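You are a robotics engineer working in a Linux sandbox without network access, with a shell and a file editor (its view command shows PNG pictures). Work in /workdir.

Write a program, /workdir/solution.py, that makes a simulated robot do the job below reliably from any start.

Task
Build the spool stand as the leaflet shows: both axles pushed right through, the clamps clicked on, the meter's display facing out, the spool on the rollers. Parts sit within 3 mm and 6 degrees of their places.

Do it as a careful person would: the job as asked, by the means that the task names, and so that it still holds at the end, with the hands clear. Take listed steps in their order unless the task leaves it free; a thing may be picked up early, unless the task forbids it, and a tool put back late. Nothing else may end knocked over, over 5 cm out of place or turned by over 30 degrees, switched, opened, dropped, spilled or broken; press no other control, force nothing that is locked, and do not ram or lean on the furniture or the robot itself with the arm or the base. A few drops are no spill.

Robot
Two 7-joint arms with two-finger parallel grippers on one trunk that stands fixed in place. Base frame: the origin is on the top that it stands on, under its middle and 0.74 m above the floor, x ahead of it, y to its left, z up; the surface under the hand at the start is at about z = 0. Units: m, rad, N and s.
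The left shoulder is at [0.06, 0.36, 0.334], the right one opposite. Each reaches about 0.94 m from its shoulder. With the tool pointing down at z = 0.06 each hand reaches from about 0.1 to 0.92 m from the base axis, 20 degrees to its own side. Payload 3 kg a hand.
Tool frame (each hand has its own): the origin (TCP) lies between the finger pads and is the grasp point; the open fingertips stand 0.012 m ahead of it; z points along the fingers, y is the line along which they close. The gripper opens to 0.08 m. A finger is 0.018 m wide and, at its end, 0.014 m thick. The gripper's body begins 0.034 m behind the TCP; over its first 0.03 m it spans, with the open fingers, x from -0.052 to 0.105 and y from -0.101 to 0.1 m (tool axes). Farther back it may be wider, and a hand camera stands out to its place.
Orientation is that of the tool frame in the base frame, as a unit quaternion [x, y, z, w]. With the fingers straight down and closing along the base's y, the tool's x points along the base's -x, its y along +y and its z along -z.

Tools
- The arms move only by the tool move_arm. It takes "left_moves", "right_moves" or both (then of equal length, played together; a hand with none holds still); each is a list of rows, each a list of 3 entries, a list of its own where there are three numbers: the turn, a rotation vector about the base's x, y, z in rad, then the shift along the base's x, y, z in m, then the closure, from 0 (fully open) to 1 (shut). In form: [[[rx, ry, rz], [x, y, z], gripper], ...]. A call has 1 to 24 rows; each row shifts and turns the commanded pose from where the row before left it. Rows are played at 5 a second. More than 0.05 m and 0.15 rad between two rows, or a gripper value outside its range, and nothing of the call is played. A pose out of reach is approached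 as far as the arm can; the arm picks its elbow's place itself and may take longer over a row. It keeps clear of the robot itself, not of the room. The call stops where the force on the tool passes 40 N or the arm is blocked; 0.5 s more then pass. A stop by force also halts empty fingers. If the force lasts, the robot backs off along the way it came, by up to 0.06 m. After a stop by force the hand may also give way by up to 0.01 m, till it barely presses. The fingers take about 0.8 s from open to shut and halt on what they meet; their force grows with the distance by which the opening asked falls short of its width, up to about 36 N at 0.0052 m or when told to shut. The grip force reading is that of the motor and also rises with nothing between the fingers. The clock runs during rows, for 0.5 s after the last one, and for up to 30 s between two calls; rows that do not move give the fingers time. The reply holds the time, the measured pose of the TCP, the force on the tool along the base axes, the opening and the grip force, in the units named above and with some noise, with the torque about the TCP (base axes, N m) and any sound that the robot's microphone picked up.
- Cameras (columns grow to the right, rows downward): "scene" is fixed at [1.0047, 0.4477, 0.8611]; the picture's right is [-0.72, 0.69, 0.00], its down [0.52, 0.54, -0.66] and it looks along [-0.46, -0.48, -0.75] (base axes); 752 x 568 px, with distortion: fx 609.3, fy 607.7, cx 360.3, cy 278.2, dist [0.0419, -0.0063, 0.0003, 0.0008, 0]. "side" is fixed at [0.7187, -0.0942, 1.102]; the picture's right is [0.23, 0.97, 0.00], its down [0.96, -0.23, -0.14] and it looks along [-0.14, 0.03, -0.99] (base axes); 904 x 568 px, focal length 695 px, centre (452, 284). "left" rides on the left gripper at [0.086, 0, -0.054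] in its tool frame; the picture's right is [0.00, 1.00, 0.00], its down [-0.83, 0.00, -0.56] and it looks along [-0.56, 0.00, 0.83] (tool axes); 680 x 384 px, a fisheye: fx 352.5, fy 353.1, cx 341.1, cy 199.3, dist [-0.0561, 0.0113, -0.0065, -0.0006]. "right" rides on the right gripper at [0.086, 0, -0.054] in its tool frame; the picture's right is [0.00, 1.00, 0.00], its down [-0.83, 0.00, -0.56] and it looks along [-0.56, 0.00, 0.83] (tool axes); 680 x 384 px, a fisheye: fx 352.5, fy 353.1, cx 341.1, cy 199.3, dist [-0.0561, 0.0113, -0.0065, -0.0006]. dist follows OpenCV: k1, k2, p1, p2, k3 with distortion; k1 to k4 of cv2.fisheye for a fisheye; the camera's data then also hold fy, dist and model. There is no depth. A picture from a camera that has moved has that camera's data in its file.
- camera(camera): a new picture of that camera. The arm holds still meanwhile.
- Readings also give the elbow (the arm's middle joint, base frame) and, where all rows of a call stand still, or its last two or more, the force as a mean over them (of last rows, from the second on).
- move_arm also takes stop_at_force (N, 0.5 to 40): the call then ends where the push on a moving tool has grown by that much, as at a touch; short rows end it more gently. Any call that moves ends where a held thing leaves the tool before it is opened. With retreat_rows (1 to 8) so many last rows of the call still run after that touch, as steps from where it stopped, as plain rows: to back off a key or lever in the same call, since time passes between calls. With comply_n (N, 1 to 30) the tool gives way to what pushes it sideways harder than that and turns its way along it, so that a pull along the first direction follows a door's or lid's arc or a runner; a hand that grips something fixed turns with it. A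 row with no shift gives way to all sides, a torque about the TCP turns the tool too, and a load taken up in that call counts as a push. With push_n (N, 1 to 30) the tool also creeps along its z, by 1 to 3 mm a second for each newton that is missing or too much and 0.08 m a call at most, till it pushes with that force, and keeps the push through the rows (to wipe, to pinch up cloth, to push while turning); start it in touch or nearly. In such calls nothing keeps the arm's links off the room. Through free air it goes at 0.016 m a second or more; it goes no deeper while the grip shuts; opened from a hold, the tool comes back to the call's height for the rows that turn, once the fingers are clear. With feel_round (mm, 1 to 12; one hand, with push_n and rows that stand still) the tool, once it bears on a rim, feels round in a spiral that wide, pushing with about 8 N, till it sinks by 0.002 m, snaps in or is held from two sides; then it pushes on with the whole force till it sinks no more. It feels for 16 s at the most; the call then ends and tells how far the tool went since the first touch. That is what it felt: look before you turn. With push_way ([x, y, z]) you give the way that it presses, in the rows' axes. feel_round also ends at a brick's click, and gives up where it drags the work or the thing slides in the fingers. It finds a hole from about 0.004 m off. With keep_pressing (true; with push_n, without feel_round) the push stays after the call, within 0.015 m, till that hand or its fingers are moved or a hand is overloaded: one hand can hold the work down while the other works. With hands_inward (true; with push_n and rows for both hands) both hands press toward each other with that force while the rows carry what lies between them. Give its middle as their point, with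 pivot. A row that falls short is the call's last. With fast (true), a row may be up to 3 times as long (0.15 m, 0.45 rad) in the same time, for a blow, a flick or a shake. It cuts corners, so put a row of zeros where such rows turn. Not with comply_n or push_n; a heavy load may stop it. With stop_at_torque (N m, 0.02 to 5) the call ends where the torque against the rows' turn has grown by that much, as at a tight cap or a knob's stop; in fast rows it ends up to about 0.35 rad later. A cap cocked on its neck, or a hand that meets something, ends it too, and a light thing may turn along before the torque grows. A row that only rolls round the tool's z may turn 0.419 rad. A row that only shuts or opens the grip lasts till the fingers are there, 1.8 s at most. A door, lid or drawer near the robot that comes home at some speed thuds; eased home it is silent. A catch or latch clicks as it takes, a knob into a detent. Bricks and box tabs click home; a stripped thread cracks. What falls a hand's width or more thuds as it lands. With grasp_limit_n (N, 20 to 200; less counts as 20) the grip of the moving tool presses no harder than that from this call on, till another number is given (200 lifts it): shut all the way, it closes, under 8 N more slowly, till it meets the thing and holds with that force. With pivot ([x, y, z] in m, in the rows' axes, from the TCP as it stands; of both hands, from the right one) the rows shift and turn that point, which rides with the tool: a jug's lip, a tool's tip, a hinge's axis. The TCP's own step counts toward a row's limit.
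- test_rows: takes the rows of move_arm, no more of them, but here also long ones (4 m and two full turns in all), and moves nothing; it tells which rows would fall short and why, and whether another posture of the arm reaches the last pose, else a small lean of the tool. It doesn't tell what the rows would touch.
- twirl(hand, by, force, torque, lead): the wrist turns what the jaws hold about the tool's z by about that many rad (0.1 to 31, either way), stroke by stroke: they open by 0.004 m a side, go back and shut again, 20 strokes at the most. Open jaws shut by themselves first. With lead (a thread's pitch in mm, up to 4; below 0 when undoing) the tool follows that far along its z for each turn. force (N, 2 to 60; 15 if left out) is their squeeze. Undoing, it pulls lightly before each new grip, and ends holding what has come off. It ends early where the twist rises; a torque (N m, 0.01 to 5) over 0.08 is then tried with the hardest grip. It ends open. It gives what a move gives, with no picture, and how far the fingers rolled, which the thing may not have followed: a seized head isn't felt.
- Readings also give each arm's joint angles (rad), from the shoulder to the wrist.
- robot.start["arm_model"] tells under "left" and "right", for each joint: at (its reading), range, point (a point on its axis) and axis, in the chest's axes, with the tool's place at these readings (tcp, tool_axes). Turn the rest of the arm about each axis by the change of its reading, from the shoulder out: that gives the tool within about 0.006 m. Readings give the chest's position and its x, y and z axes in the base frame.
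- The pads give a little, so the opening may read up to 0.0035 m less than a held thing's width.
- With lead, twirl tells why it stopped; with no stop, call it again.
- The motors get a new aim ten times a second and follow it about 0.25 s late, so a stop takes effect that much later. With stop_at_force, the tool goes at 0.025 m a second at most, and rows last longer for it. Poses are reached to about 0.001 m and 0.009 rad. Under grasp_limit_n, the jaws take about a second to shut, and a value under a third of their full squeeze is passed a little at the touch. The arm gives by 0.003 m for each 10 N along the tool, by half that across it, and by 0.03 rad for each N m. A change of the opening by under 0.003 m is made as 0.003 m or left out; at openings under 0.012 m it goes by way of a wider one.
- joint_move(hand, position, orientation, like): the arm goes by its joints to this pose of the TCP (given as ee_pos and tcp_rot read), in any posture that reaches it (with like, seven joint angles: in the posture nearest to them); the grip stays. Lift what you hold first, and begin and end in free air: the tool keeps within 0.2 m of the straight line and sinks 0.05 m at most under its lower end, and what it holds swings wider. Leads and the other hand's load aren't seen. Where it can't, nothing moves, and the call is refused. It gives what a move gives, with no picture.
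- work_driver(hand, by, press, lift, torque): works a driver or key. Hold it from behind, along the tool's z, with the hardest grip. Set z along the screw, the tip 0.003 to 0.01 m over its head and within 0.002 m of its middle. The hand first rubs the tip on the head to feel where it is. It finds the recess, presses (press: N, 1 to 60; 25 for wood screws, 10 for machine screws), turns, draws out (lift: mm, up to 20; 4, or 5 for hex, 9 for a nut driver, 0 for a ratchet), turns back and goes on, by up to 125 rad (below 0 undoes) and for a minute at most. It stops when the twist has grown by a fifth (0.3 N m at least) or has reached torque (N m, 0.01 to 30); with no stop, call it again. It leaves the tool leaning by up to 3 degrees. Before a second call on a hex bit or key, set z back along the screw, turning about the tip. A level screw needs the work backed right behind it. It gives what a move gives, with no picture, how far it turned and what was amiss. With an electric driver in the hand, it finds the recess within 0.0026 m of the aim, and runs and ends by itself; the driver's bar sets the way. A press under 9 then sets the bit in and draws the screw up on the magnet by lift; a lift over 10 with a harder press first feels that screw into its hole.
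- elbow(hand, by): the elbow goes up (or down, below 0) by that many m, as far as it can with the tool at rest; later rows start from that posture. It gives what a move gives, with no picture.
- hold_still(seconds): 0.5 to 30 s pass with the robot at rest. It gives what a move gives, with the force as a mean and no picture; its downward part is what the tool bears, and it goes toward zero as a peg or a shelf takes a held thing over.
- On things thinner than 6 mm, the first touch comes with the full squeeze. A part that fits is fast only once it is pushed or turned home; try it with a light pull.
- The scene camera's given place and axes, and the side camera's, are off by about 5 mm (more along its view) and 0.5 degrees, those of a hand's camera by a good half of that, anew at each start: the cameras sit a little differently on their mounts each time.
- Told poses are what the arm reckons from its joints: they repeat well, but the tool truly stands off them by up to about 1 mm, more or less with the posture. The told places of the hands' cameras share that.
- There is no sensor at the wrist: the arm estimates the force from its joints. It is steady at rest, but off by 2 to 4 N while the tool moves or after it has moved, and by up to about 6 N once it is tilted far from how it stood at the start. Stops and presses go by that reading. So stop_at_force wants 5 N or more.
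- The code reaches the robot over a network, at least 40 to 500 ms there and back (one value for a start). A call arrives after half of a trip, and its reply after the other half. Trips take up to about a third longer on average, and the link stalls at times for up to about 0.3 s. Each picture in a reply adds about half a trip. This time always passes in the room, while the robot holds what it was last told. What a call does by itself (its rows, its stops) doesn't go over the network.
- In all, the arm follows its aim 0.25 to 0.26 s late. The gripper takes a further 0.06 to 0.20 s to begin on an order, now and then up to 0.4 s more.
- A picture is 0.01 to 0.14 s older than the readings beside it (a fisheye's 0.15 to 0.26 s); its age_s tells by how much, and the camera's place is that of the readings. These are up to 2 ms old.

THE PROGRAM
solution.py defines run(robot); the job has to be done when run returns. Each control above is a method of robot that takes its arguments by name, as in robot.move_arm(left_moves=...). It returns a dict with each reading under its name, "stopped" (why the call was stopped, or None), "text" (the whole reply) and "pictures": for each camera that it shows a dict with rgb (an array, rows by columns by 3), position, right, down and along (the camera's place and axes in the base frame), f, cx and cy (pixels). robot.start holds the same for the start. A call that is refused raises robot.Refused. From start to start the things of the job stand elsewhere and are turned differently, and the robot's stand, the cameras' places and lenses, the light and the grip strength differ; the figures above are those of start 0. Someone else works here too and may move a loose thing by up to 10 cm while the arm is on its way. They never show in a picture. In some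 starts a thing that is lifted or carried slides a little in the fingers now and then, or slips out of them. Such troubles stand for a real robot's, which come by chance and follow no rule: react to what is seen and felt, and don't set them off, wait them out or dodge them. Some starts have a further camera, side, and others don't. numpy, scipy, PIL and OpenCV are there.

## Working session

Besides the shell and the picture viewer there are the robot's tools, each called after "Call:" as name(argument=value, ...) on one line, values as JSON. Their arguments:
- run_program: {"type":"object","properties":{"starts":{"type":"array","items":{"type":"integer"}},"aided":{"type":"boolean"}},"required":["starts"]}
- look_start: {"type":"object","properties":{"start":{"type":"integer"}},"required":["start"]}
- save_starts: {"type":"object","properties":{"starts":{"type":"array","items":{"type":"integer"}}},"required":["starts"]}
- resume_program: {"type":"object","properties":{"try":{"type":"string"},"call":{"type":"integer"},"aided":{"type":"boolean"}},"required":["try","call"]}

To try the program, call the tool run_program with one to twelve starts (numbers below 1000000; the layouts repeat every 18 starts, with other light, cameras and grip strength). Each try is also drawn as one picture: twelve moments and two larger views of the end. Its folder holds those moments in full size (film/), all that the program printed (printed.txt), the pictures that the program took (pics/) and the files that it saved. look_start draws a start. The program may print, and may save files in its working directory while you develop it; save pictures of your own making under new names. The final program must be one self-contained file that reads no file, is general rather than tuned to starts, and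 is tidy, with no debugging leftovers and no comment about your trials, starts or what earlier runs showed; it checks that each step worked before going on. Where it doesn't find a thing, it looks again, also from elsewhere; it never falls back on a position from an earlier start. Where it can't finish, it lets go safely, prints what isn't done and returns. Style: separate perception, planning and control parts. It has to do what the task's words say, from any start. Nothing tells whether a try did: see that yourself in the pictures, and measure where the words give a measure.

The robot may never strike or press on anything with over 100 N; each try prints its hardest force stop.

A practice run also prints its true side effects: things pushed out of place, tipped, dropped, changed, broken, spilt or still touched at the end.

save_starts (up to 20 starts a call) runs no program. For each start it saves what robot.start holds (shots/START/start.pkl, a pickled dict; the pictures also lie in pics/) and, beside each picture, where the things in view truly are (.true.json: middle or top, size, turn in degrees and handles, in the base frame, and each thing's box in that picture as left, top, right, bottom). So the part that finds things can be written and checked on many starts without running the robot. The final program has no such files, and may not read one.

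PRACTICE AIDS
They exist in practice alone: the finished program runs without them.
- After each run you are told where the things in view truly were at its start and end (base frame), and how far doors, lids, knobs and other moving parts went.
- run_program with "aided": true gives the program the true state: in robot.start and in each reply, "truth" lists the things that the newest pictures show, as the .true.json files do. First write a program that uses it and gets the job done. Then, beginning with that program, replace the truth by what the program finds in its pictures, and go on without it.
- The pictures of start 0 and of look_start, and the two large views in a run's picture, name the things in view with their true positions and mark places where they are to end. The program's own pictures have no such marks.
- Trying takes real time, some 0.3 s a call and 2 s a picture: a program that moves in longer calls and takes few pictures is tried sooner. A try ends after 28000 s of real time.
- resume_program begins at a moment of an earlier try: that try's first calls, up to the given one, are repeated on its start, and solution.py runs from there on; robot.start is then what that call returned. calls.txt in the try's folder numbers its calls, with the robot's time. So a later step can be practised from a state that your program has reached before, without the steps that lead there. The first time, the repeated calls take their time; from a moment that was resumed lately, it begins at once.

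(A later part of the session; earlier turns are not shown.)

```bash
cd /workdir && ls && ls src dev runs && wc -l src/* && cat dev/build.sh dev/hooks.py dev/load.py
```

```text
__pycache__
dev
pics
runs
shots
solution.py
src
start0
dev:
boards.pkl
build.sh
cam.py
dim_base.py
dim_parts.py
exp1.py
exp2.py
exp3.py
exp4.py
exp5.py
exp6.py
exp7.py
explib.py
fitdim.py
hooks.py
load.py
mini.py
mk.sh
sheet.py

runs:
003_start0
004_start0
005_start0
006_start0
007_start0
008_start0
009_start0
010_start0
011_start0
012_start0
013_start0
014_start0
015_start0
015_start1
015_start10
015_start11
015_start12
015_start14
015_start16
015_start2
015_start3
015_start6
015_start8
015_start9

src:
10_geometry.py
20_kit.py
30_camera.py
40_search.py
50_scene.py
60_kinematics.py
70_planning.py
80_control.py
90_job.py
  233 src/10_geometry.py
  168 src/20_kit.py
  131 src/30_camera.py
  174 src/40_search.py
  124 src/50_scene.py
   64 src/60_kinematics.py
   70 src/70_planning.py
   67 src/80_control.py
   59 src/90_job.py
 1090 total
#!/bin/bash
# build.sh [final]  : concatenates src/*.py (+ dev hooks unless 'final') into solution.py
cd /workdir; cat src/*.py > solution.py
[ "$1" = final ] || cat dev/hooks.py ${1:+dev/$1} >> solution.py
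python -m py_compile solution.py && wc -l solution.py


# ---- development hooks (not part of the final program)
import pickle as _pk, traceback as _tb, time as _tm
_LOG = []; _NOTES = []
def _pack(r):
    r = dict(r)
    r["pictures"] = {k: dict(v, rgb=cv2.imencode(".png", np.asarray(v["rgb"]), [cv2.IMWRITE_PNG_COMPRESSION, 1])[1]) for k, v in (r.get("pictures") or {}).items()}
    return r
class _Rec:
    def __init__(s, robot):
        s._r = robot; s.start = robot.start; s.Refused = robot.Refused; _LOG.append(("start", {}, _pack(robot.start)))
    def __getattr__(s, n):
        def f(**k):
            r = getattr(s._r, n)(**k); _LOG.append((n, k, _pack(r))); return r
        return f
_run = run
def run(robot):
    t = _tm.process_time()
    try: _run(_Rec(robot))
    except Exception: print(_tb.format_exc()[-900:])
    finally:
        _pk.dump((_LOG, _NOTES), open("log.pkl", "wb"))
        print("calls", len(_LOG) - 1, "pics", sum(c[0] == "camera" for c in _LOG), "cpu %.0f" % (_tm.process_time() - t))
"""exec all src files into a namespace: from load import *"""
import glob, pickle, sys, time, json
sys.path.insert(0,'/workdir/dev')
for _f in sorted(glob.glob('/workdir/src/*.py')): exec(compile(open(_f).read(),_f,'exec'),globals())
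from PIL import Image, ImageDraw
np.set_printoptions(precision=2,suppress=True,linewidth=200)
def start(n): return pickle.load(open(f'/workdir/shots/{n}/start.pkl','rb'))
STARTS=[*range(20),21,24,34,1000,5003,77777]
def sheet(ims,cols,path='/tmp/s.png',labels=None):
    h=max(i.shape[0] for i in ims); w=max(i.shape[1] for i in ims); rows=(len(ims)+cols-1)//cols
    o=Image.new('RGB',(w*cols,h*rows)); d=ImageDraw.Draw(o)
    for k,i in enumerate(ims):
        o.paste(Image.fromarray(np.ascontiguousarray(i.astype(np.uint8))),((k%cols)*w,(k//cols)*h))
        d.text(((k%cols)*w+3,(k//cols)*h+3),str(labels[k]) if labels else str(k),fill=(255,0,255))
    o.save(path)
def overlay(pic,bodies,others=(),centre=None,w=680,h=384,z=1.0,gam=0.75):
    u0=pic.size/2 if centre is None else (pic.project(np.array(centre)) if len(centre)==3 else np.array(centre))
    M=np.array([[z,0,w/2-u0[0]*z],[0,z,h/2-u0[1]*z]])
    im=cv2.warpAffine(pic.rgb,M,(w,h),flags=cv2.INTER_CUBIC); im=(255*(np.clip(im,0,255)/255)**gam).astype(np.uint8)
    for b in bodies:
        px,_,_=visible_edges(pic,b,[o for o in (*others,*bodies) if o is not b],np.eye(4),5000)
        for q in (px-u0)*z+[w/2,h/2]:
            if z>1.5: cv2.circle(im,(int(round(q[0])),int(round(q[1]))),1,(255,0,0),-1)
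            elif 0<=q[0]<w-1 and 0<=q[1]<h-1: im[int(round(q[1])),int(round(q[0]))]=(255,0,0)
    return im
def tool_pose(r,side): return make_pose(r[side+'_ee_pos'],Rotation.from_quat(r[side+'_tcp_rot']).as_matrix())
def six(p): return np.r_[p[:3,3]*1000,Rotation.from_matrix(p[:3,:3]).as_rotvec(degrees=True)]
KIND={'cheek':CHEEK,'bearing':BEARING,'roller':ROLLER,'axle':AXLE,'cartridge':CARTRIDGE,'meter':METER,'guide':GUIDE,'spool':SPOOL,'clamp':CLAMP,'base':BASE}
def truth_things(n):
    T={}
    for f in glob.glob(f'/workdir/shots/{n}/pics/*.true.json'):
        for t in json.load(open(f))['things']: T[(t['name'],tuple(t['centre']))]=t
    return list(T.values())
def unpack(r):
    r=dict(r); r['pictures']={k:dict(v,rgb=cv2.imdecode(v['rgb'],-1)) for k,v in r['pictures'].items()}; return r
def runlog(name):
    d=glob.glob(f'/workdir/runs/{name}*')[0]; return pickle.load(open(d+'/log.pkl','rb'))
class Replay:
    """plays a recorded run back, call by call"""
    class Refused(Exception): pass
    def __init__(s,name): s.log,s.notes=runlog(name); s.start=unpack(s.log[0][2]); s.i=0
    def __getattr__(s,n):
        def f(**k):
            s.i+=1
            if s.i>=len(s.log): raise EOFError('end of log')
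            if s.log[s.i][0]!=n: raise EOFError(f'call {s.i}: {n} vs {s.log[s.i][0]}')
            return unpack(s.log[s.i][2])
        return f
```

```bash
cd /workdir && cat src/0* src/10_geometry* src/20_kit*
```

```text
"""Builds the spool stand from the kit on the bench, in the order of its leaflet.

Parts: geometry, the kit's description, perception, planning, control and the job itself.
Poses are 4 x 4 matrices and lengths are in metres, but shapes are written in millimetres.
"""
import itertools
from dataclasses import dataclass, field
from functools import cached_property, lru_cache

import cv2
import numpy as np
from scipy.ndimage import gaussian_filter1d
from scipy.spatial.transform import Rotation

MM = 1e-3
DEG = np.pi / 180
X, Y, Z = np.eye(3)
SIGNS = (-1, 1)


class Trouble(Exception):
    """A step did not work."""


# ---------------------------------------------------------------------------------------------
# Geometry
# ---------------------------------------------------------------------------------------------

def highest(scored):
    """The thing with the highest score among (score, thing) pairs."""
    return max(scored, key=lambda pair: pair[0])[1]


def unit(vector):
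    return vector / (np.linalg.norm(vector) + 1e-12)


def turn(vector):
    """The rotation matrix of a rotation vector."""
    return Rotation.from_rotvec(vector).as_matrix()


def turn_between(start, end):
    """The rotation vector, in outer axes, that takes the axes of one pose to those of another."""
    return Rotation.from_matrix(end[:3, :3] @ start[:3, :3].T).as_rotvec()


def swing(start, end):
    """The shortest rotation vector that takes one unit vector to another."""
    axis = np.cross(start, end)
    size = np.arctan2(np.linalg.norm(axis), start @ end)
    return unit(axis if size < 3.14 else np.cross(start, np.roll(start, 1))) * size


def make_pose(position=(0, 0, 0), rotation=None):
    pose = np.eye(4)
    pose[:3, 3] = position
    if rotation is not None:
        pose[:3, :3] = rotation
    return pose


def invert(pose):
    return make_pose(-pose[:3, :3].T @ pose[:3, 3], pose[:3, :3].T)


def carry(pose, points):
    """Points given in a pose's frame, in the outer frame."""
    return np.asarray(points) @ pose[:3, :3].T + pose[:3, 3]


def moved(pose, shift=(0, 0, 0), rotation=(0, 0, 0), about=None):
    """A pose turned about a point (its origin by default) and shifted, all in outer axes."""
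    about = pose[:3, 3] if about is None else about
    matrix = turn(rotation)
    return make_pose(about + matrix @ (pose[:3, 3] - about) + shift, matrix @ pose[:3, :3])


def distance(first, second):
    return float(np.linalg.norm(first[:3, 3] - second[:3, 3]))


def angle(first, second):
    return float(np.linalg.norm(turn_between(first, second)))


def box(x0, x1, y0, y1, z0, z1):
    """A solid, as (axis, centre, half size); a box has no axis."""
    low, high = np.array([x0, y0, z0]) * MM, np.array([x1, y1, z1]) * MM
    return -1, (low + high) / 2, np.abs(high - low) / 2


def cylinder(axis, radius, start, end, centre=(0, 0, 0)):
    centre, half = np.array(centre, float), np.full(3, float(radius))
    centre[axis], half[axis] = (start + end) / 2, abs(end - start) / 2
    return axis, centre * MM, half * MM


def tray(x, y, half_x, half_y, wall, z0, z1):
    """Four walls round an opening."""
    return ([box(x - half_x - wall, x + half_x + wall, y + s * half_y, y + s * (half_y + wall), z0, z1)
             for s in SIGNS]
            + [box(x + s * half_x, x + s * (half_x + wall), y - half_y, y + half_y, z0, z1) for s in SIGNS])


class Shape:
    """A union of boxes and cylinders, given by colour, whose edges are sampled every `step` mm."""

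    def __init__(self, step=2.0, **by_colour):
        solids = [solid for group in by_colour.values() for solid in group]
        self.colours = [colour for colour, group in by_colour.items() for _ in group]
        self.axes, self.centres, self.halves = (np.array(column) for column in zip(*solids))
        self.step = step * MM
        self.cylinders = [(j, axis, [k for k in range(3) if k != axis])
                          for j, axis in enumerate(self.axes) if axis >= 0]
        self.corners = [self._corners(*solid) for solid in solids]
        self.wires = [self._wire(*solid) for solid in solids]
        self.low, self.high = (self.centres - self.halves).min(0), (self.centres + self.halves).max(0)
        self.middle, self.radius = (self.low + self.high) / 2, np.linalg.norm(self.high - self.low) / 2

    @staticmethod
    def _corners(axis, centre, half):
        if axis < 0:
            return centre + half * np.array(list(itertools.product(SIGNS, repeat=3)))
        ring = [(end, np.cos(t), np.sin(t)) for end in SIGNS for t in np.arange(24) * np.pi / 12]
        return centre + half * np.roll(ring, axis, axis=1)

    def _wire(self, axis, centre, half):
        """Points all along one solid's edges, and round its side if it is a cylinder."""
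        spans = [np.linspace(-1, 1, int(2 * h / self.step) + 2) for h in half]
        if axis < 0:
            unit = [np.roll([(t, a, b) for t in spans[k] for a in SIGNS for b in SIGNS], k, axis=1) for k in range(3)]
            return centre + half * np.vstack(unit)
        ring = [(along, np.cos(t), np.sin(t)) for along in spans[axis] for t in np.arange(24) * np.pi / 12]
        return centre + half * np.roll(ring, axis, axis=1)

    def _along(self, half):
        count = max(1, int((2 * half - 1.5 * MM) / self.step))
        return ((np.arange(count) + 0.5) / count * 2 - 1) * max(0, 1 - 0.75 * MM / half)

    @cached_property
    def creases(self):
        """Points and tangents of the edges of the union."""
        rows = []
        for axis, centre, half in zip(self.axes, self.centres, self.halves):
            if axis >= 0:
                count = int(9 * half[axis - 1] / self.step)
                for end, t in itertools.product(SIGNS, np.arange(count) * 2 * np.pi / count):
                    rows.append((centre + half * np.roll((end, np.cos(t), np.sin(t)), axis),
                                 np.roll((0, -np.sin(t), np.cos(t)), axis), np.roll(X, axis)))
                continue
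            for k in np.flatnonzero(half > 1.4 * MM):
                for t, a, b in itertools.product(self._along(half[k]), SIGNS, SIGNS):
                    rows.append((centre + half * np.roll((t, a, b), k), np.roll(X, k), np.roll(Y, k)))
        points, tangents, sides = np.array(rows).transpose(1, 0, 2)
        filled = sum(self.distance(points + 0.05 * MM * (a * sides + b * np.cross(tangents, sides))) < 0
                     for a in SIGNS for b in SIGNS)
        return points[filled % 2 == 1], tangents[filled % 2 == 1]

    def edges(self, eye):
        """Points and tangents of the creases and of the cylinders' limbs that are in sight of a point."""
        points, tangents = ([part] for part in self.creases)
        for j, axis, _ in self.cylinders:
            _, u, v = np.roll(eye - self.centres[j], -axis)
            spread = np.arccos(min(1.0, self.halves[j, axis - 1] / np.hypot(u, v)))
            limbs = [(along, np.cos(t), np.sin(t)) for along in self._along(self.halves[j, axis])
                     for t in np.arctan2(v, u) + spread * np.array(SIGNS)]
            points.append(self.centres[j] + self.halves[j] * np.roll(limbs, axis, axis=1))
            tangents.append(np.tile(np.roll(X, axis), (len(limbs), 1)))
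        points, tangents = np.vstack(points), np.vstack(tangents)
        seen = self.entries(eye, points, -0.15 * MM).min(1) >= 1
        return points[seen], tangents[seen]

    def distance(self, points):
        """Signed distance of points from the surface."""
        offsets = points[:, None] - self.centres
        excess = np.abs(offsets) - self.halves
        for j, _, across in self.cylinders:
            excess[:, j, across[0]] = np.linalg.norm(offsets[:, j, across], axis=1) - self.halves[j, across[0]]
            excess[:, j, across[1]] = -1
        return (np.linalg.norm(np.maximum(excess, 0), axis=2) + np.minimum(excess.max(2), 0)).min(1)

    def entries(self, eye, points, margin):
        """At what share of the way from the eye to each point each solid, grown by a margin, is entered."""
        halves = np.maximum(self.halves + margin, 1e-5)
        origin, ray = (eye - self.centres) / halves, (points - eye)[:, None] / halves + 1e-12
        first, second = (-1 - origin) / ray, (1 - origin) / ray
        enter, leave = np.minimum(first, second).max(2), np.maximum(first, second).min(2)
        for j, _, across in self.cylinders:
            start, way = origin[j, across], ray[:, j, across]
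            a, b = (way ** 2).sum(1), way @ start
            root = np.sqrt(np.maximum(b * b - a * (start @ start - 1), 0))
            enter[:, j] = np.maximum(enter[:, j], (-b - root) / a)
            leave[:, j] = np.minimum(leave[:, j], (-b + root) / a)
        return np.where((enter < leave) & (leave > 0), enter, np.inf)


@dataclass(eq=False)
class Body:
    """A shape at a pose."""
    shape: Shape
    pose: np.ndarray

    @property
    def middle(self):
        return carry(self.pose, self.shape.middle)

    @property
    def corners(self):
        return carry(self.pose, np.vstack(self.shape.corners))

    @property
    def wire(self):
        return carry(self.pose, np.vstack(self.shape.wires))

    def entries(self, eye, points, margin=0.0):
        inverse = invert(self.pose)
        return self.shape.entries(carry(inverse, eye), carry(inverse, points), margin)

    def gap_to_points(self, points, limit):
        """The least distance to any of the points, or the limit if that is less."""
        points = carry(invert(self.pose), points)
        near = points[((points > self.shape.low - limit) & (points < self.shape.high + limit)).all(1)]
        return min(limit, self.shape.distance(near).min()) if len(near) else limit

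    def gap(self, others, limit):
        """The least distance to any of the other bodies, or the limit if that is less."""
        wire = self.wire
        for other in others:
            if np.linalg.norm(other.middle - self.middle) < other.shape.radius + self.shape.radius + limit:
                limit = other.gap_to_points(wire, limit)
                limit = self.gap_to_points(other.wire, limit)
        return limit


# ---------------------------------------------------------------------------------------------
# The kit, the bench and the hand
# ---------------------------------------------------------------------------------------------

@dataclass
class Grip:
    """Where a part may be pinched: a spot (mm), the closing axis, the width there, how far the TCP may
    stay behind the spot, and the room that the open jaws leave on each side."""
    spot: tuple
    axis: np.ndarray
    width: float
    backs: tuple
    room: float = 8.0


@dataclass(eq=False)
class Kind:
    """A kind of part. Its frame is parallel to the base's when it is seated."""
    name: str
    shape: Shape
    rests: list
    alike: list
    grips: list = field(default_factory=list)


def turns(axis, count):
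    return [turn(axis * 2 * np.pi * k / count) for k in range(count)]


def both_ends(rotations):
    return [rotation @ flip for rotation in rotations for flip in turns(Z, 2)]


def cheek_solids():
    solids = [box(-60, 60, -6, 6, 0, 20), box(-12.7, 12.7, -6, 6, 20, 23)]
    for s in SIGNS:
        solids += [box(s * 12.7, s * 28.4, -6, 6, 20, 37), box(s * 51.6, s * 60, -6, 6, 20, 37),
                   box(s * 28.4, s * 51.6, -4.4, 4.4, 20, 23)]
        for side in SIGNS:
            solids += [box(s * x0, s * x1, side * 4.4, side * 6, 20, top)
                       for x0, x1, top in ((28.4, 34.5, 37), (34.5, 45.5, 28), (45.5, 51.6, 37))]
    return solids


def base_solids():
    solids = [box(-98, 98, -58, 58, 0, 8), *tray(0, 0, 15.3, 19.3, 2, 8, 17.5),
              *tray(83, 0, 8.15, 25, 2.2, 8, 18.5), *tray(-85, 0, 7.05, 7.05, 2.2, 8, 26.6)]
    for side in SIGNS:
        solids += tray(0, side * 36, 61.2, 7.2, 2, 8, 22.8)
        for x in (-40, 40):
            solids += [box(x + x0, x + x1, side * 11, side * 17, 8, top)
                       for x0, x1, top in ((-15.7, -12.65, 47), (-12.65, 12.65, 31.4), (12.65, 15.7, 47))]
    return solids


BASE = Kind("base", Shape(3.0, grey=base_solids()), [Z], [np.eye(3)])
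CARTRIDGE = Kind(
    "cartridge", Shape(orange=[box(-14, 14, -18, 18, 0, 25.5)], grey=[box(-14, 14, -18, 18, 25.5, 28)]),
    [Z, X, Y, -Z], turns(Z, 2),
    [Grip((0, 0, 20), Y, 36, (7, 3)), Grip((0, 0, 14), Y, 36, (0, 6)), Grip((0, 0, 14), X, 28, (0, 6)),
     Grip((0, 0, 14), Z, 28, (0, 6))])
CHEEK = Kind(
    "cheek", Shape(blue=cheek_solids()), [Z, Y, -Z], turns(Z, 2),
    [*(Grip((x, 0, 29), Y, 12, (8,)) for x in (-40, 40)), *(Grip((x, 0, 12), Y, 12, (0, 8)) for x in (-40, 0, 40)),
     *(Grip((x, 0, 18.5), Z, 37, (0, 7.5)) for x in (-21, 21))])
BEARING = Kind(
    "bearing", Shape(1.2, steel=[cylinder(1, 11, -3.5, 3.5), cylinder(1, 5.8, -3.7, 3.7)],
                     red=[cylinder(1, 8.8, -3.6, 3.6)]),
    [Z, Y], both_ends(turns(Y, 24)),
    [Grip((0, 0, 0), Y, 7, (13,)), *(Grip((0, 0, 0), r @ X, 22, (4, 9.5)) for r in turns(Y, 12)[:6])])
ROLLER = Kind(
    "roller", Shape(dark=[cylinder(1, 12, -26, 26), *(cylinder(1, 16, s * 26, s * 29) for s in SIGNS)]),
    [Z, Y], both_ends(turns(Y, 24)),
    [Grip((0, 0, 0), r @ X, 24, (5,)) for r in turns(Y, 12)[:6]] + [Grip((0, 0, 0), Y, 58, (0, 8))])
AXLE = Kind(
    "axle", Shape(steel=[cylinder(1, 3.8, -46, 42), cylinder(1, 2.8, -51, -46)], red=[cylinder(1, 9, 42, 58)]),
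    [Z, Z - 0.06 * Y], turns(Y, 24),
    [Grip((0, 52.5, 0), r @ X, 18, (3, 5)) for r in turns(Y, 12)[:6]] + [Grip((0, 10, 0), X, 7.6, (3, 7))])
CLAMP = Kind(
    "clamp", Shape(yellow=[box(-60, 60, -6, 6, 20, 28), box(-27, 27, -6, 6, 12, 20), box(-12, 12, -6, 6, 0, 12),
                           *(box(s * 54, s * 60, -6, 6, 12, 20) for s in SIGNS)]),
    [Z, Y, -Z], turns(Z, 2),
    [Grip((0, 0, 22), Y, 12, (4,)), *(Grip((x, 0, 22), Y, 12, (4,)) for x in (-20, 20)),
     Grip((0, 0, 14), Z, 28, (0, 7.5)), *(Grip((x, 0, 24), Z, 8, (0, 7.5)) for x in (-40, 40))])
GUIDE = Kind(
    "guide", Shape(green=[box(-6, 6, -6, 6, 0, 68), cylinder(0, 12, -6, 6, (0, 0, 68))]),
    [Z, X, Y - 0.09 * Z], turns(Z, 2),
    [Grip((0, 0, 68), X, 12, (3,)), Grip((0, 0, 68), Y, 24, (3, 7.5)),
     *(Grip((0, 0, z), axis, 12, (0, 7.5)) for z in (20, 44) for axis in (X, Y))])
METER = Kind(
    "meter", Shape(dark=[box(-7, 7, -24, 24, 0, 32)], display=[box(6, 7.1, -20.3, 20.3, 12, 31.8)]),
    [Z, X, -X, -Z, Y], [np.eye(3)],
    [Grip((0, 0, 22), X, 14, (4,)), Grip((0, 0, 22), Y, 48, (4,)), Grip((0, 0, 10), Y, 48, (0, 6.5)),
     *(Grip((0, y, 16), Z, 32, (0, 6.5)) for y in (-14, 0, 14)), *(Grip((0, y, 12), X, 14, (0,)) for y in (-14, 14))])
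SPOOL = Kind(
    "spool", Shape(3.0, purple=[cylinder(1, 62, -19.5, 19.5)], grey=[cylinder(1, 70, s * 19.5, s * 22) for s in SIGNS]),
    [Z, Y], both_ends(turns(Y, 24)), [Grip((0, 0, 0), Y, 44, (50,), 12)])


@dataclass(eq=False)
class Step:
    """A step of the leaflet: a part's place in the base's frame (mm) and how it goes in.

    It goes in along `way`, is guided over the last `depth` mm and is let go `drop` mm short of its place.
    `follows` marks the axes along which the place moves with the cheeks, which have play in their slots.
    """
    kind: Kind
    place: tuple
    depth: float
    drop: float = 0.5
    follows: tuple = (0, 0, 0)
    way: tuple = (0, 0, -1)
    clicks: bool = False


STEPS = [
    Step(CARTRIDGE, (0, 0, 10), 7.5),
    *(Step(CHEEK, (0, y, 10), 12.8) for y in (36, -36)),
    *(Step(BEARING, (x, y, 44), 14, 3.5, (1, 1, 0)) for y in (36, -36) for x in (-40, 40)),
    *(Step(ROLLER, (x, 0, 43.4), 20, 1, (0, 1, 0)) for x in (-40, 40)),
    *(Step(AXLE, (x, 0, 43.6), 93, 0.3, (1, 1, 0), (0, -1, 0)) for x in (-40, 40)),
    *(Step(CLAMP, (0, y, 35.6), 11.5, 2.5, (1, 1, 0), clicks=True) for y in (36, -36)),
    Step(GUIDE, (-85, 0, 10), 16.6),
    Step(METER, (83, 0, 10), 8.5),
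    Step(SPOOL, (0, 0, 115), 10),
]

# The leaflet leans back by 30 degrees; it is found by the figure at its lower right.
LEAFLET = Shape(10.0, anything=[box(-3, 0, -210, 210, 0, 297)])
FIGURE = Kind("leaflet", Shape(purple=[box(-1, 0, 90, 163, 32, 56)], grey=[box(-1, 0, 50, 203, 0, 7)],
                               yellow=[box(-1, 0, 90, 163, z, z + 8) for z in (19, 61)]), [X + 1.732 * Z], [np.eye(3)])

# The kit board, its label, the wall at the end of the bench and the bench's top, in the board's frame.
BOARD = Shape(8.0, anything=[box(-160, 160, -440, 440, 0, 8)])
BOARD_TOP = 8 * MM
LABEL = Shape(10.0, steel=[box(128, 156, -425, -295, 7, 8)])
WALL = Shape(40.0, anything=[box(-700, 90, -760, -605, 0, 1000)])
BENCH_AREA = (-0.26, 0.2), (-0.58, 0.58)

# The robot's post and the feet of its arms, in the base frame.
TRUNK = Shape(20.0, anything=[cylinder(2, 50, 0, 900), *(cylinder(2, 95, 0, 400, (50, s * 360, 0)) for s in SIGNS)])

# The tool's frame: fingers down, the hand camera's place, and the way in which it sees best.
DOWN = np.diag([-1.0, 1.0, -1.0])
CAMERA = np.array([86, 0, -54]) * MM
SIGHT = turn(-27 * DEG * Y) @ Z
WIDEST = 80
PADS = Shape(1.0, dark=[box(-8.6, 8.6, s * 40, s * 49.3, -6.2, 8.8) for s in SIGNS])
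BETWEEN_PADS = Shape(anything=[box(-10, 10, -42, 42, -8, 11)])


@lru_cache(maxsize=None)
def hand_shape(opening):
    """The gripper with its camera and wrist in the tool's frame, with the jaws so many mm apart."""
    fingers = [box(-half, half, s * opening / 2, s * (opening / 2 + out), z0, z1) for s in SIGNS
               for half, out, z0, z1 in ((9, 14.2, -6, 12), (9.5, 20, -15, -6), (10.5, 26.5, -36, -15))]
    return Shape(4.0, anything=[*fingers, box(-24, 24, -101, 101, -44, -34), box(-33, 33, -103, 103, -100, -44),
                                box(-55, -30, -22, 22, -92, -40), box(68, 111, -24, 24, -94, -43),
                                box(30, 75, -18, 18, -104, -60), cylinder(2, 52, -230, -100)])


@lru_cache(maxsize=None)
def fingers_shape(opening):
    """What the hand's own camera sees of it."""
    return Shape(4.0, anything=[box(-half, half, s * opening / 2, s * (opening / 2 + out), z0, z1) for s in SIGNS
                                for half, out, z0, z1 in ((9, 14.2, -6, 10), (9.5, 20, -15, -6), (10.5, 26.5, -36, -15))])cat: 'src/0*': No such file or directory
```

```bash
cd /workdir && cat src/30_camera* src/40_search*
```

```text
# ---------------------------------------------------------------------------------------------
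# Perception: pictures and edge fitting
# ---------------------------------------------------------------------------------------------

class Picture:
    """A picture with its camera's pose and lens, and the bodies that ride in front of that camera."""

    def __init__(self, data, mount=np.eye(4), screens=()):
        self.rgb = np.asarray(data["rgb"], np.float32)
        axes = Rotation.from_matrix(np.column_stack([data["right"], data["down"], data["along"]])).as_matrix()
        self.pose = make_pose(data["position"], axes) @ mount
        self.size = np.array(self.rgb.shape[1::-1])
        self.focal = np.array([data["f"], data.get("fy", data["f"])])
        self.centre = np.array([data["cx"], data["cy"]])
        self.fisheye = data.get("model") == "fisheye"
        self.dist = np.array(data.get("dist", np.zeros(5)), float)
        self.screens = list(screens)
        self.classes = None

    @property
    def eye(self):
        return self.pose[:3, 3]

    def project(self, points):
        """The pixels of points; those outside the lens's field come out far off the picture."""
        x, y, z = np.moveaxis((points - self.eye) @ self.pose[:3, :3], -1, 0)
        off_axis = np.arctan2(np.hypot(x, y), z)
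        if self.fisheye:
            scale = off_axis * np.polyval([*self.dist[::-1], 1], off_axis ** 2) / (np.hypot(x, y) + 1e-12)
            u, v = x * scale, y * scale
        else:
            k1, k2, p1, p2, k3 = self.dist
            x, y = x / np.maximum(z, 1e-6), y / np.maximum(z, 1e-6)
            square = x * x + y * y
            scale = np.polyval([k3, k2, k1, 1], square)
            u = x * scale + 2 * p1 * x * y + p2 * (square + 2 * x * x)
            v = y * scale + 2 * p2 * x * y + p1 * (square + 2 * y * y)
        pixels = np.stack([u, v], -1) * self.focal + self.centre
        return np.where(off_axis[..., None] < (1.06 if self.fisheye else 0.85), pixels, -1000.0)

    def inside(self, pixels, border):
        return ((pixels > border) & (pixels < self.size - 1 - border)).all(-1)

    def shows(self, points, others):
        """Which points are in the picture with nothing in front of them."""
        shown = self.inside(self.project(points), 5)
        for body in (*self.screens, *others):
            if shown.any():
                shown[shown] = body.entries(self.eye, points[shown], 0.5 * MM).min(1) >= 1
        return shown


def sample(image, pixels, outside=None):
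    """An image's values at a grid of pixels; off the image, those of its border or the value given."""
    pixels = pixels.astype(np.float32)
    mode = cv2.BORDER_REPLICATE if outside is None else cv2.BORDER_CONSTANT
    return cv2.remap(image, pixels[..., 0], pixels[..., 1], cv2.INTER_LINEAR, borderMode=mode,
                     borderValue=(outside or 0,) * 4)


def find_steps(picture, pixels, normals, reach):
    """The offsets and weights of the clearest steps in colour along a line through each pixel."""
    pitch = 1 / 3
    offsets = np.arange(-reach - 2, reach + 2, pitch)
    lines = pixels[:, None] + offsets[:, None] * normals[:, None]
    tangents = normals[:, None, ::-1] * (1, -1)
    colours = sum(sample(picture.rgb, lines + side * tangents) for side in (-2, -1, 0, 1, 2)) / 5
    slope = np.linalg.norm(gaussian_filter1d(colours, 0.7 / pitch, axis=1, order=1), axis=2) / pitch
    before, here, after = slope[:, :-2], slope[:, 1:-1], slope[:, 2:]
    contrast = np.maximum(here - 2.5, 0) / (colours[:, 1:-1].mean(2) + 40)
    weights = np.where((here >= before) & (here > after), contrast / (contrast + 0.06), 0)
    places = offsets[1:-1] + pitch * np.clip((before - after) / (2 * (before - 2 * here + after) - 1e-9), -1, 1)
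    best = np.argsort(-weights, axis=1)[:, :3 + int(reach / 4)]
    return np.take_along_axis(places, best, 1), np.take_along_axis(weights, best, 1)


def visible_edges(picture, body, others, frame, most):
    """Pixels on a body's edges, their normals, and how they move along these as the body moves in a frame."""
    points, tangents = body.shape.edges(carry(invert(body.pose), picture.eye))
    points, tangents = carry(body.pose, points), tangents @ body.pose[:3, :3].T
    along = (picture.project(points + 0.1 * MM * tangents) - picture.project(points)) / 0.1
    length = np.linalg.norm(along, axis=1)
    chosen = np.flatnonzero(picture.shows(points, others) & (length > 0.3) & (length < 50))
    chosen = chosen[np.linspace(0, len(chosen) - 1, min(most, len(chosen))).astype(int)]
    points, normals = points[chosen], along[chosen, ::-1] * (1, -1) / length[chosen, None]
    pixels = picture.project(points)
    slopes = np.column_stack([((picture.project(points + 1e-6 * axis) - pixels) * normals).sum(1) / 1e-6
                              for axis in frame[:3, :3].T])
    return pixels, normals, np.hstack([slopes, np.cross(carry(invert(frame), points), slopes)])


def fit_edges(body, pictures, others, spread, frame=None):
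    """Lays a body's edges on those in the pictures; gives its pose and the share of its edges found.

    `spread` tells how far (mm along, then degrees about the axes of `frame`) the body may be from its
    pose. The search starts from many poses within that, and then narrows in on the best of them.
    """
    frame = make_pose(body.middle) if frame is None else frame
    spread = np.array(spread) * np.repeat([MM, DEG], 3)
    random = np.random.default_rng(0)
    change, found = np.zeros(6), 0.0

    def changed():
        return frame @ make_pose(change[:3], turn(change[3:])) @ invert(frame) @ body.pose

    for starts, share, most in ((120, 1.0, 160), (30, 0.25, 300), (1, 0.0, 700), (1, 0.0, 700)):
        views = [visible_edges(picture, Body(body.shape, changed()), others, frame, most) for picture in pictures]
        slopes = np.vstack([view[2] for view in views]) * spread
        if len(slopes) < 12:
            return changed(), 0.0
        scatter = share * np.sqrt((slopes ** 2).sum(1).mean())
        steps = [find_steps(picture, *view[:2], np.clip(3 * scatter, 4, 48))
                 for picture, view in zip(pictures, views) if len(view[0])]
        places, weights = (np.vstack(column).astype(np.float32) for column in zip(*steps))
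        tries = random.normal(0, 1.2 * share, (starts, 6))
        tries[0] = 0
        trust = min(0.6, 150 / len(slopes))
        for width in np.geomspace(np.clip(scatter / 2.5, 1, 6), 1.2 if starts > 1 else 0.7, 7):
            misses = places - (tries @ slopes.T).astype(np.float32)[..., None]
            pulls = weights * np.exp(-0.5 * (misses / np.float32(width)) ** 2)
            total = pulls.sum(2)
            weighted = (trust / width * total / (total + 0.3))[..., None] * slopes
            pull = np.einsum("kmi,km->ki", weighted, (pulls * misses).sum(2) / (total + 1e-9))
            pull -= tries + change / spread
            tries += np.linalg.solve(weighted.transpose(0, 2, 1) @ slopes + np.eye(6), pull[..., None])[..., 0]
        best = np.argmax(pulls.max(2).mean(1) - 0.004 * ((tries + change / spread) ** 2).sum(1))
        change += tries[best] * spread
        found = ((np.abs(misses[best]) < 1.2) & (weights > 0.25)).any(1).mean()
    return changed(), found


# ---------------------------------------------------------------------------------------------
# Perception: finding things by their colours
# ---------------------------------------------------------------------------------------------

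# Classes of pixels: the mean and the spread of their tints, counted from the board's own tint.
PIXEL_CLASSES = {
    "board": ((0, 0, -0.15), (0.05, 0.05, 0.4)), "wood": ((-0.08, -0.05, 0.5), (0.07, 0.07, 0.3)),
    "brown": ((0.13, -0.14, -0.7), (0.06, 0.07, 0.4)), "shade": ((0.05, -0.03, -1.6), (0.15, 0.13, 0.4)),
    "grey": ((-0.19, 0.19, 0.3), (0.06, 0.06, 0.4)), "dark": ((-0.16, 0.17, -0.9), (0.06, 0.06, 0.45)),
    "blue": ((-0.6, 0.73, -0.5), (0.17, 0.15, 0.7)), "purple": ((0.35, 0.95, -0.6), (0.2, 0.2, 0.7)),
    "red": ((0.6, 0.16, -0.6), (0.28, 0.1, 0.7)), "orange": ((0.33, -0.3, -0.3), (0.14, 0.2, 0.5)),
    "green": ((-1.2, -0.6, -0.1), (0.35, 0.2, 0.6)), "yellow": ((-0.03, -0.85, 0.2), (0.08, 0.25, 0.6)),
    "display": ((-0.26, 0, 0), (0.05, 0.06, 0.35)),
}
# How much a class of pixels speaks for a part's colour; any class that isn't named speaks against it.
LIKENESS = {
    "grey": {"grey": 1, "dark": 0.2}, "steel": {"grey": 1, "dark": 1, "shade": 0, "red": 0, "brown": -0.5},
    "dark": {"dark": 1, "shade": 0.7, "grey": 0.3, "brown": -0.2, "red": -0.3},
    "red": {"red": 1.5, "shade": 0, "brown": 0, "orange": 0, "dark": -0.3},
    "orange": {"orange": 1, "brown": 0.5, "red": 0.3, "shade": 0, "board": -0.3, "wood": -0.5},
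    "blue": {"blue": 1}, "purple": {"purple": 1}, "green": {"green": 1}, "yellow": {"yellow": 1},
    "display": {"display": 1.5, "wood": 0.3, "grey": 0, "board": -0.3, "dark": -0.7},
    "anything": dict.fromkeys(PIXEL_CLASSES, 1),
}
VOTES = {colour: np.float32([likeness.get(name, -1) for name in PIXEL_CLASSES])
         for colour, likeness in LIKENESS.items()}


def tints(picture):
    """For each pixel the logarithms of red over green, of blue over green, and of green."""
    red, green, blue = np.moveaxis(np.log(cv2.GaussianBlur(picture.rgb, None, 0.6) + 4), -1, 0)
    return np.stack([red - green, blue - green, green], -1)


def is_brown(tint):
    return (tint[..., 0] > 0.08) & (tint[..., 0] - tint[..., 1] > 0.25)


def flat_grid(xs, ys, z):
    return np.stack(np.broadcast_arrays(*np.meshgrid(xs, ys), z), -1)


def find_board(pictures):
    """The board's pose, as the outline with the darker brown inside and the brighter wood outside."""
    centre, span = np.array([0.45, 0, 0]), np.arange(-200, 201) * 4 * MM
    grid = flat_grid(span, span, 0.0)
    contrast = 0
    for picture in pictures:
        tint = sample(tints(picture), picture.project(centre + grid + BOARD.middle), 0)
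        brown, light = np.float32(is_brown(tint)), tint[..., 2]
        around = cv2.GaussianBlur(brown * light, None, 4) / (cv2.GaussianBlur(brown, None, 4) + 1e-3)
        contrast = contrast + brown * np.clip(light - around, -0.12, 0.12)
    matches = []
    for yaw in np.arange(-90, 90, 2) * DEG:
        outside = (np.abs(grid[80:-80, 80:-80] @ turn(yaw * Z)) - BOARD.high)[..., :2].max(-1)
        outline = np.float32(np.sign(outside) * (np.abs(outside) < 12 * MM))
        _, score, _, (column, row) = cv2.minMaxLoc(cv2.matchTemplate(contrast, outline, cv2.TM_CCORR))
        matches.append((score, make_pose(centre + grid[row + 120, column + 120], turn(yaw * Z))))
    return fit_edges(Body(BOARD, highest(matches)), pictures, [], (6, 6, 0.1, 0.01, 0.01, 1))[0]


def classify(picture, board):
    """The class of each pixel; the board that the picture shows tells its exposure and colour cast."""
    tint = tints(picture)
    points = carry(board, flat_grid(np.linspace(-0.15, 0.15, 30), np.linspace(-0.43, 0.43, 86), BOARD_TOP))
    pixels = picture.project(points.reshape(-1, 3))
    seen = sample(tint, pixels[None], 0)[0]
    seen = seen[is_brown(seen)]
    tint -= np.median(seen, axis=0) if len(seen) > 30 else np.float32([0.2, -0.24, 4.7])
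    costs = [(((tint - np.float32(mean)) / np.float32(spread)) ** 2).sum(-1) + np.float32(2 * np.log(spread).sum())
             for mean, spread in PIXEL_CLASSES.values()]
    return np.argmin(costs, axis=0).astype(np.uint8)


class Evidence:
    """What a picture says for and against each colour, beyond what the known bodies account for."""

    def __init__(self, picture, known):
        self.picture, self.known = picture, known
        self.explained = np.zeros(picture.classes.shape, bool)
        outlines = {}
        for body in (*picture.screens, *known):
            for colour, wire in zip(body.shape.colours, body.shape.wires):
                pixels = picture.project(carry(body.pose, wire))
                pixels = pixels[pixels[:, 0] > -999].round().astype(np.int32)
                if len(pixels) > 2:
                    mask = outlines.setdefault(colour, np.zeros(picture.classes.shape, np.uint8))
                    cv2.fillConvexPoly(mask, cv2.convexHull(pixels), 1)
        for colour, mask in outlines.items():
            self.explained |= (cv2.dilate(mask, np.ones((5, 5))) > 0) & (VOTES[colour][picture.classes] >= 0)
        self.maps = {}

    def votes(self, colour, pixels):
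        if colour not in self.maps:
            votes = VOTES[colour][self.picture.classes]
            self.maps[colour] = np.where(self.explained, np.minimum(votes, 0), votes)
        return sample(self.maps[colour], pixels, 0)

    def support(self, body, shifts=np.zeros((1, 3)), rays=20):
        """The votes for a body at each of some shifts, summed over its area, and that area."""
        picture = self.picture
        towards = body.middle - picture.eye
        axes = turn(swing(Z, unit(towards)))
        flat = (body.corners - picture.eye) @ axes
        flat = flat[:, :2] / np.maximum(flat[:, 2:], 10 * MM)
        low, high = flat.min(0), flat.max(0)
        pitch = np.sqrt(np.prod(high - low)) / rays
        ways = flat_grid(*(np.arange(a + pitch / 2, b, pitch) for a, b in zip(low, high)), 1.0).reshape(-1, 3) @ axes.T
        entries = body.entries(picture.eye, picture.eye + ways)
        hit = np.isfinite(entries.min(1))
        points = picture.eye + ways[hit] * entries[hit].min(1, keepdims=True)
        shown = picture.shows(points, self.known)
        colours, points = np.array(body.shape.colours)[entries[hit].argmin(1)[shown]], points[shown]
        pixels = picture.project(points + shifts[:, None])
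        total = sum((self.votes(colour, pixels[:, colours == colour]).sum(1) for colour in set(colours)),
                    np.zeros(len(shifts)))
        patch = pitch ** 2 * np.linalg.norm(towards)
        return total * patch, len(points) * patch


def agreement(body, views):
    """How well the colours in the pictures agree with a body's, from -1 to about 1."""
    support = [view.support(body) for view in views]
    return float(sum(votes[0] for votes, _ in support) / (sum(area for _, area in support) + 1e-9))


def likely_places(kind, views, board, most):
    """Places on the bench where the pictures show a kind's colours, the likeliest first."""
    pitch, height = 3 * MM, BOARD_TOP + kind.shape.middle[2] - kind.shape.low[2]
    grid = carry(board, flat_grid(*(np.arange(low, high, pitch) for low, high in BENCH_AREA), height))
    total, weight = 0, 0.3
    for view in views:
        pixels = view.picture.project(grid)
        sharpness = view.picture.inside(pixels, 5) * 0.3 / np.linalg.norm(grid - view.picture.eye, axis=-1)
        votes = np.max([view.votes(colour, pixels) for colour in set(kind.shape.colours)], axis=0)
        total, weight = total + sharpness * np.maximum(votes, 0), weight + sharpness
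    likeness = cv2.GaussianBlur(total / weight, None, kind.shape.radius / pitch / 3)
    places = []
    while len(places) < most and likeness.max() > 0.04:
        places.append(grid[np.unravel_index(likeness.argmax(), likeness.shape)])
        likeness[np.linalg.norm(grid - places[-1], axis=-1) < 0.6 * kind.shape.radius + 8 * MM] = 0
    return places


def resting_poses(kind, place, ground):
    """The ways in which a part can lie on level ground with its middle over a place."""
    rotations = []
    for up, yaw in itertools.product(kind.rests, turns(Z, 18)):
        rotation = yaw @ turn(swing(unit(up), Z))
        if all(np.abs(rotation @ alike - other).max() > 0.01 for other in rotations for alike in kind.alike):
            rotations.append(rotation)
            body = Body(kind.shape, make_pose(place - rotation @ kind.shape.middle, rotation))
            yield moved(body.pose, (ground - body.corners[:, 2].min()) * Z)


def best_shift(shape, pose, views, shifts):
    support = sum(view.support(Body(shape, pose), shifts)[0] for view in views)
    return support.max(), moved(pose, shifts[support.argmax()])


def match_at(kind, place, ground, views):
    """The poses near a place that fit the colours in the pictures best."""
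    steps = np.linspace(-1, 1, 9)
    reach = 10 * MM + 0.2 * kind.shape.radius
    shifts = flat_grid(steps, steps, 0.0).reshape(-1, 3) * reach
    matches = [best_shift(kind.shape, pose, views, shifts) for pose in resting_poses(kind, place, ground)]
    for _, pose in sorted(matches, key=lambda match: -match[0])[:3]:
        for step in (7 * DEG, 3 * DEG):
            middle = carry(pose, kind.shape.middle)
            pose = highest(best_shift(kind.shape, moved(pose, rotation=k * step * Z, about=middle), views, shifts / 4)
                           for k in (-1, 0, 1))
        yield pose
```

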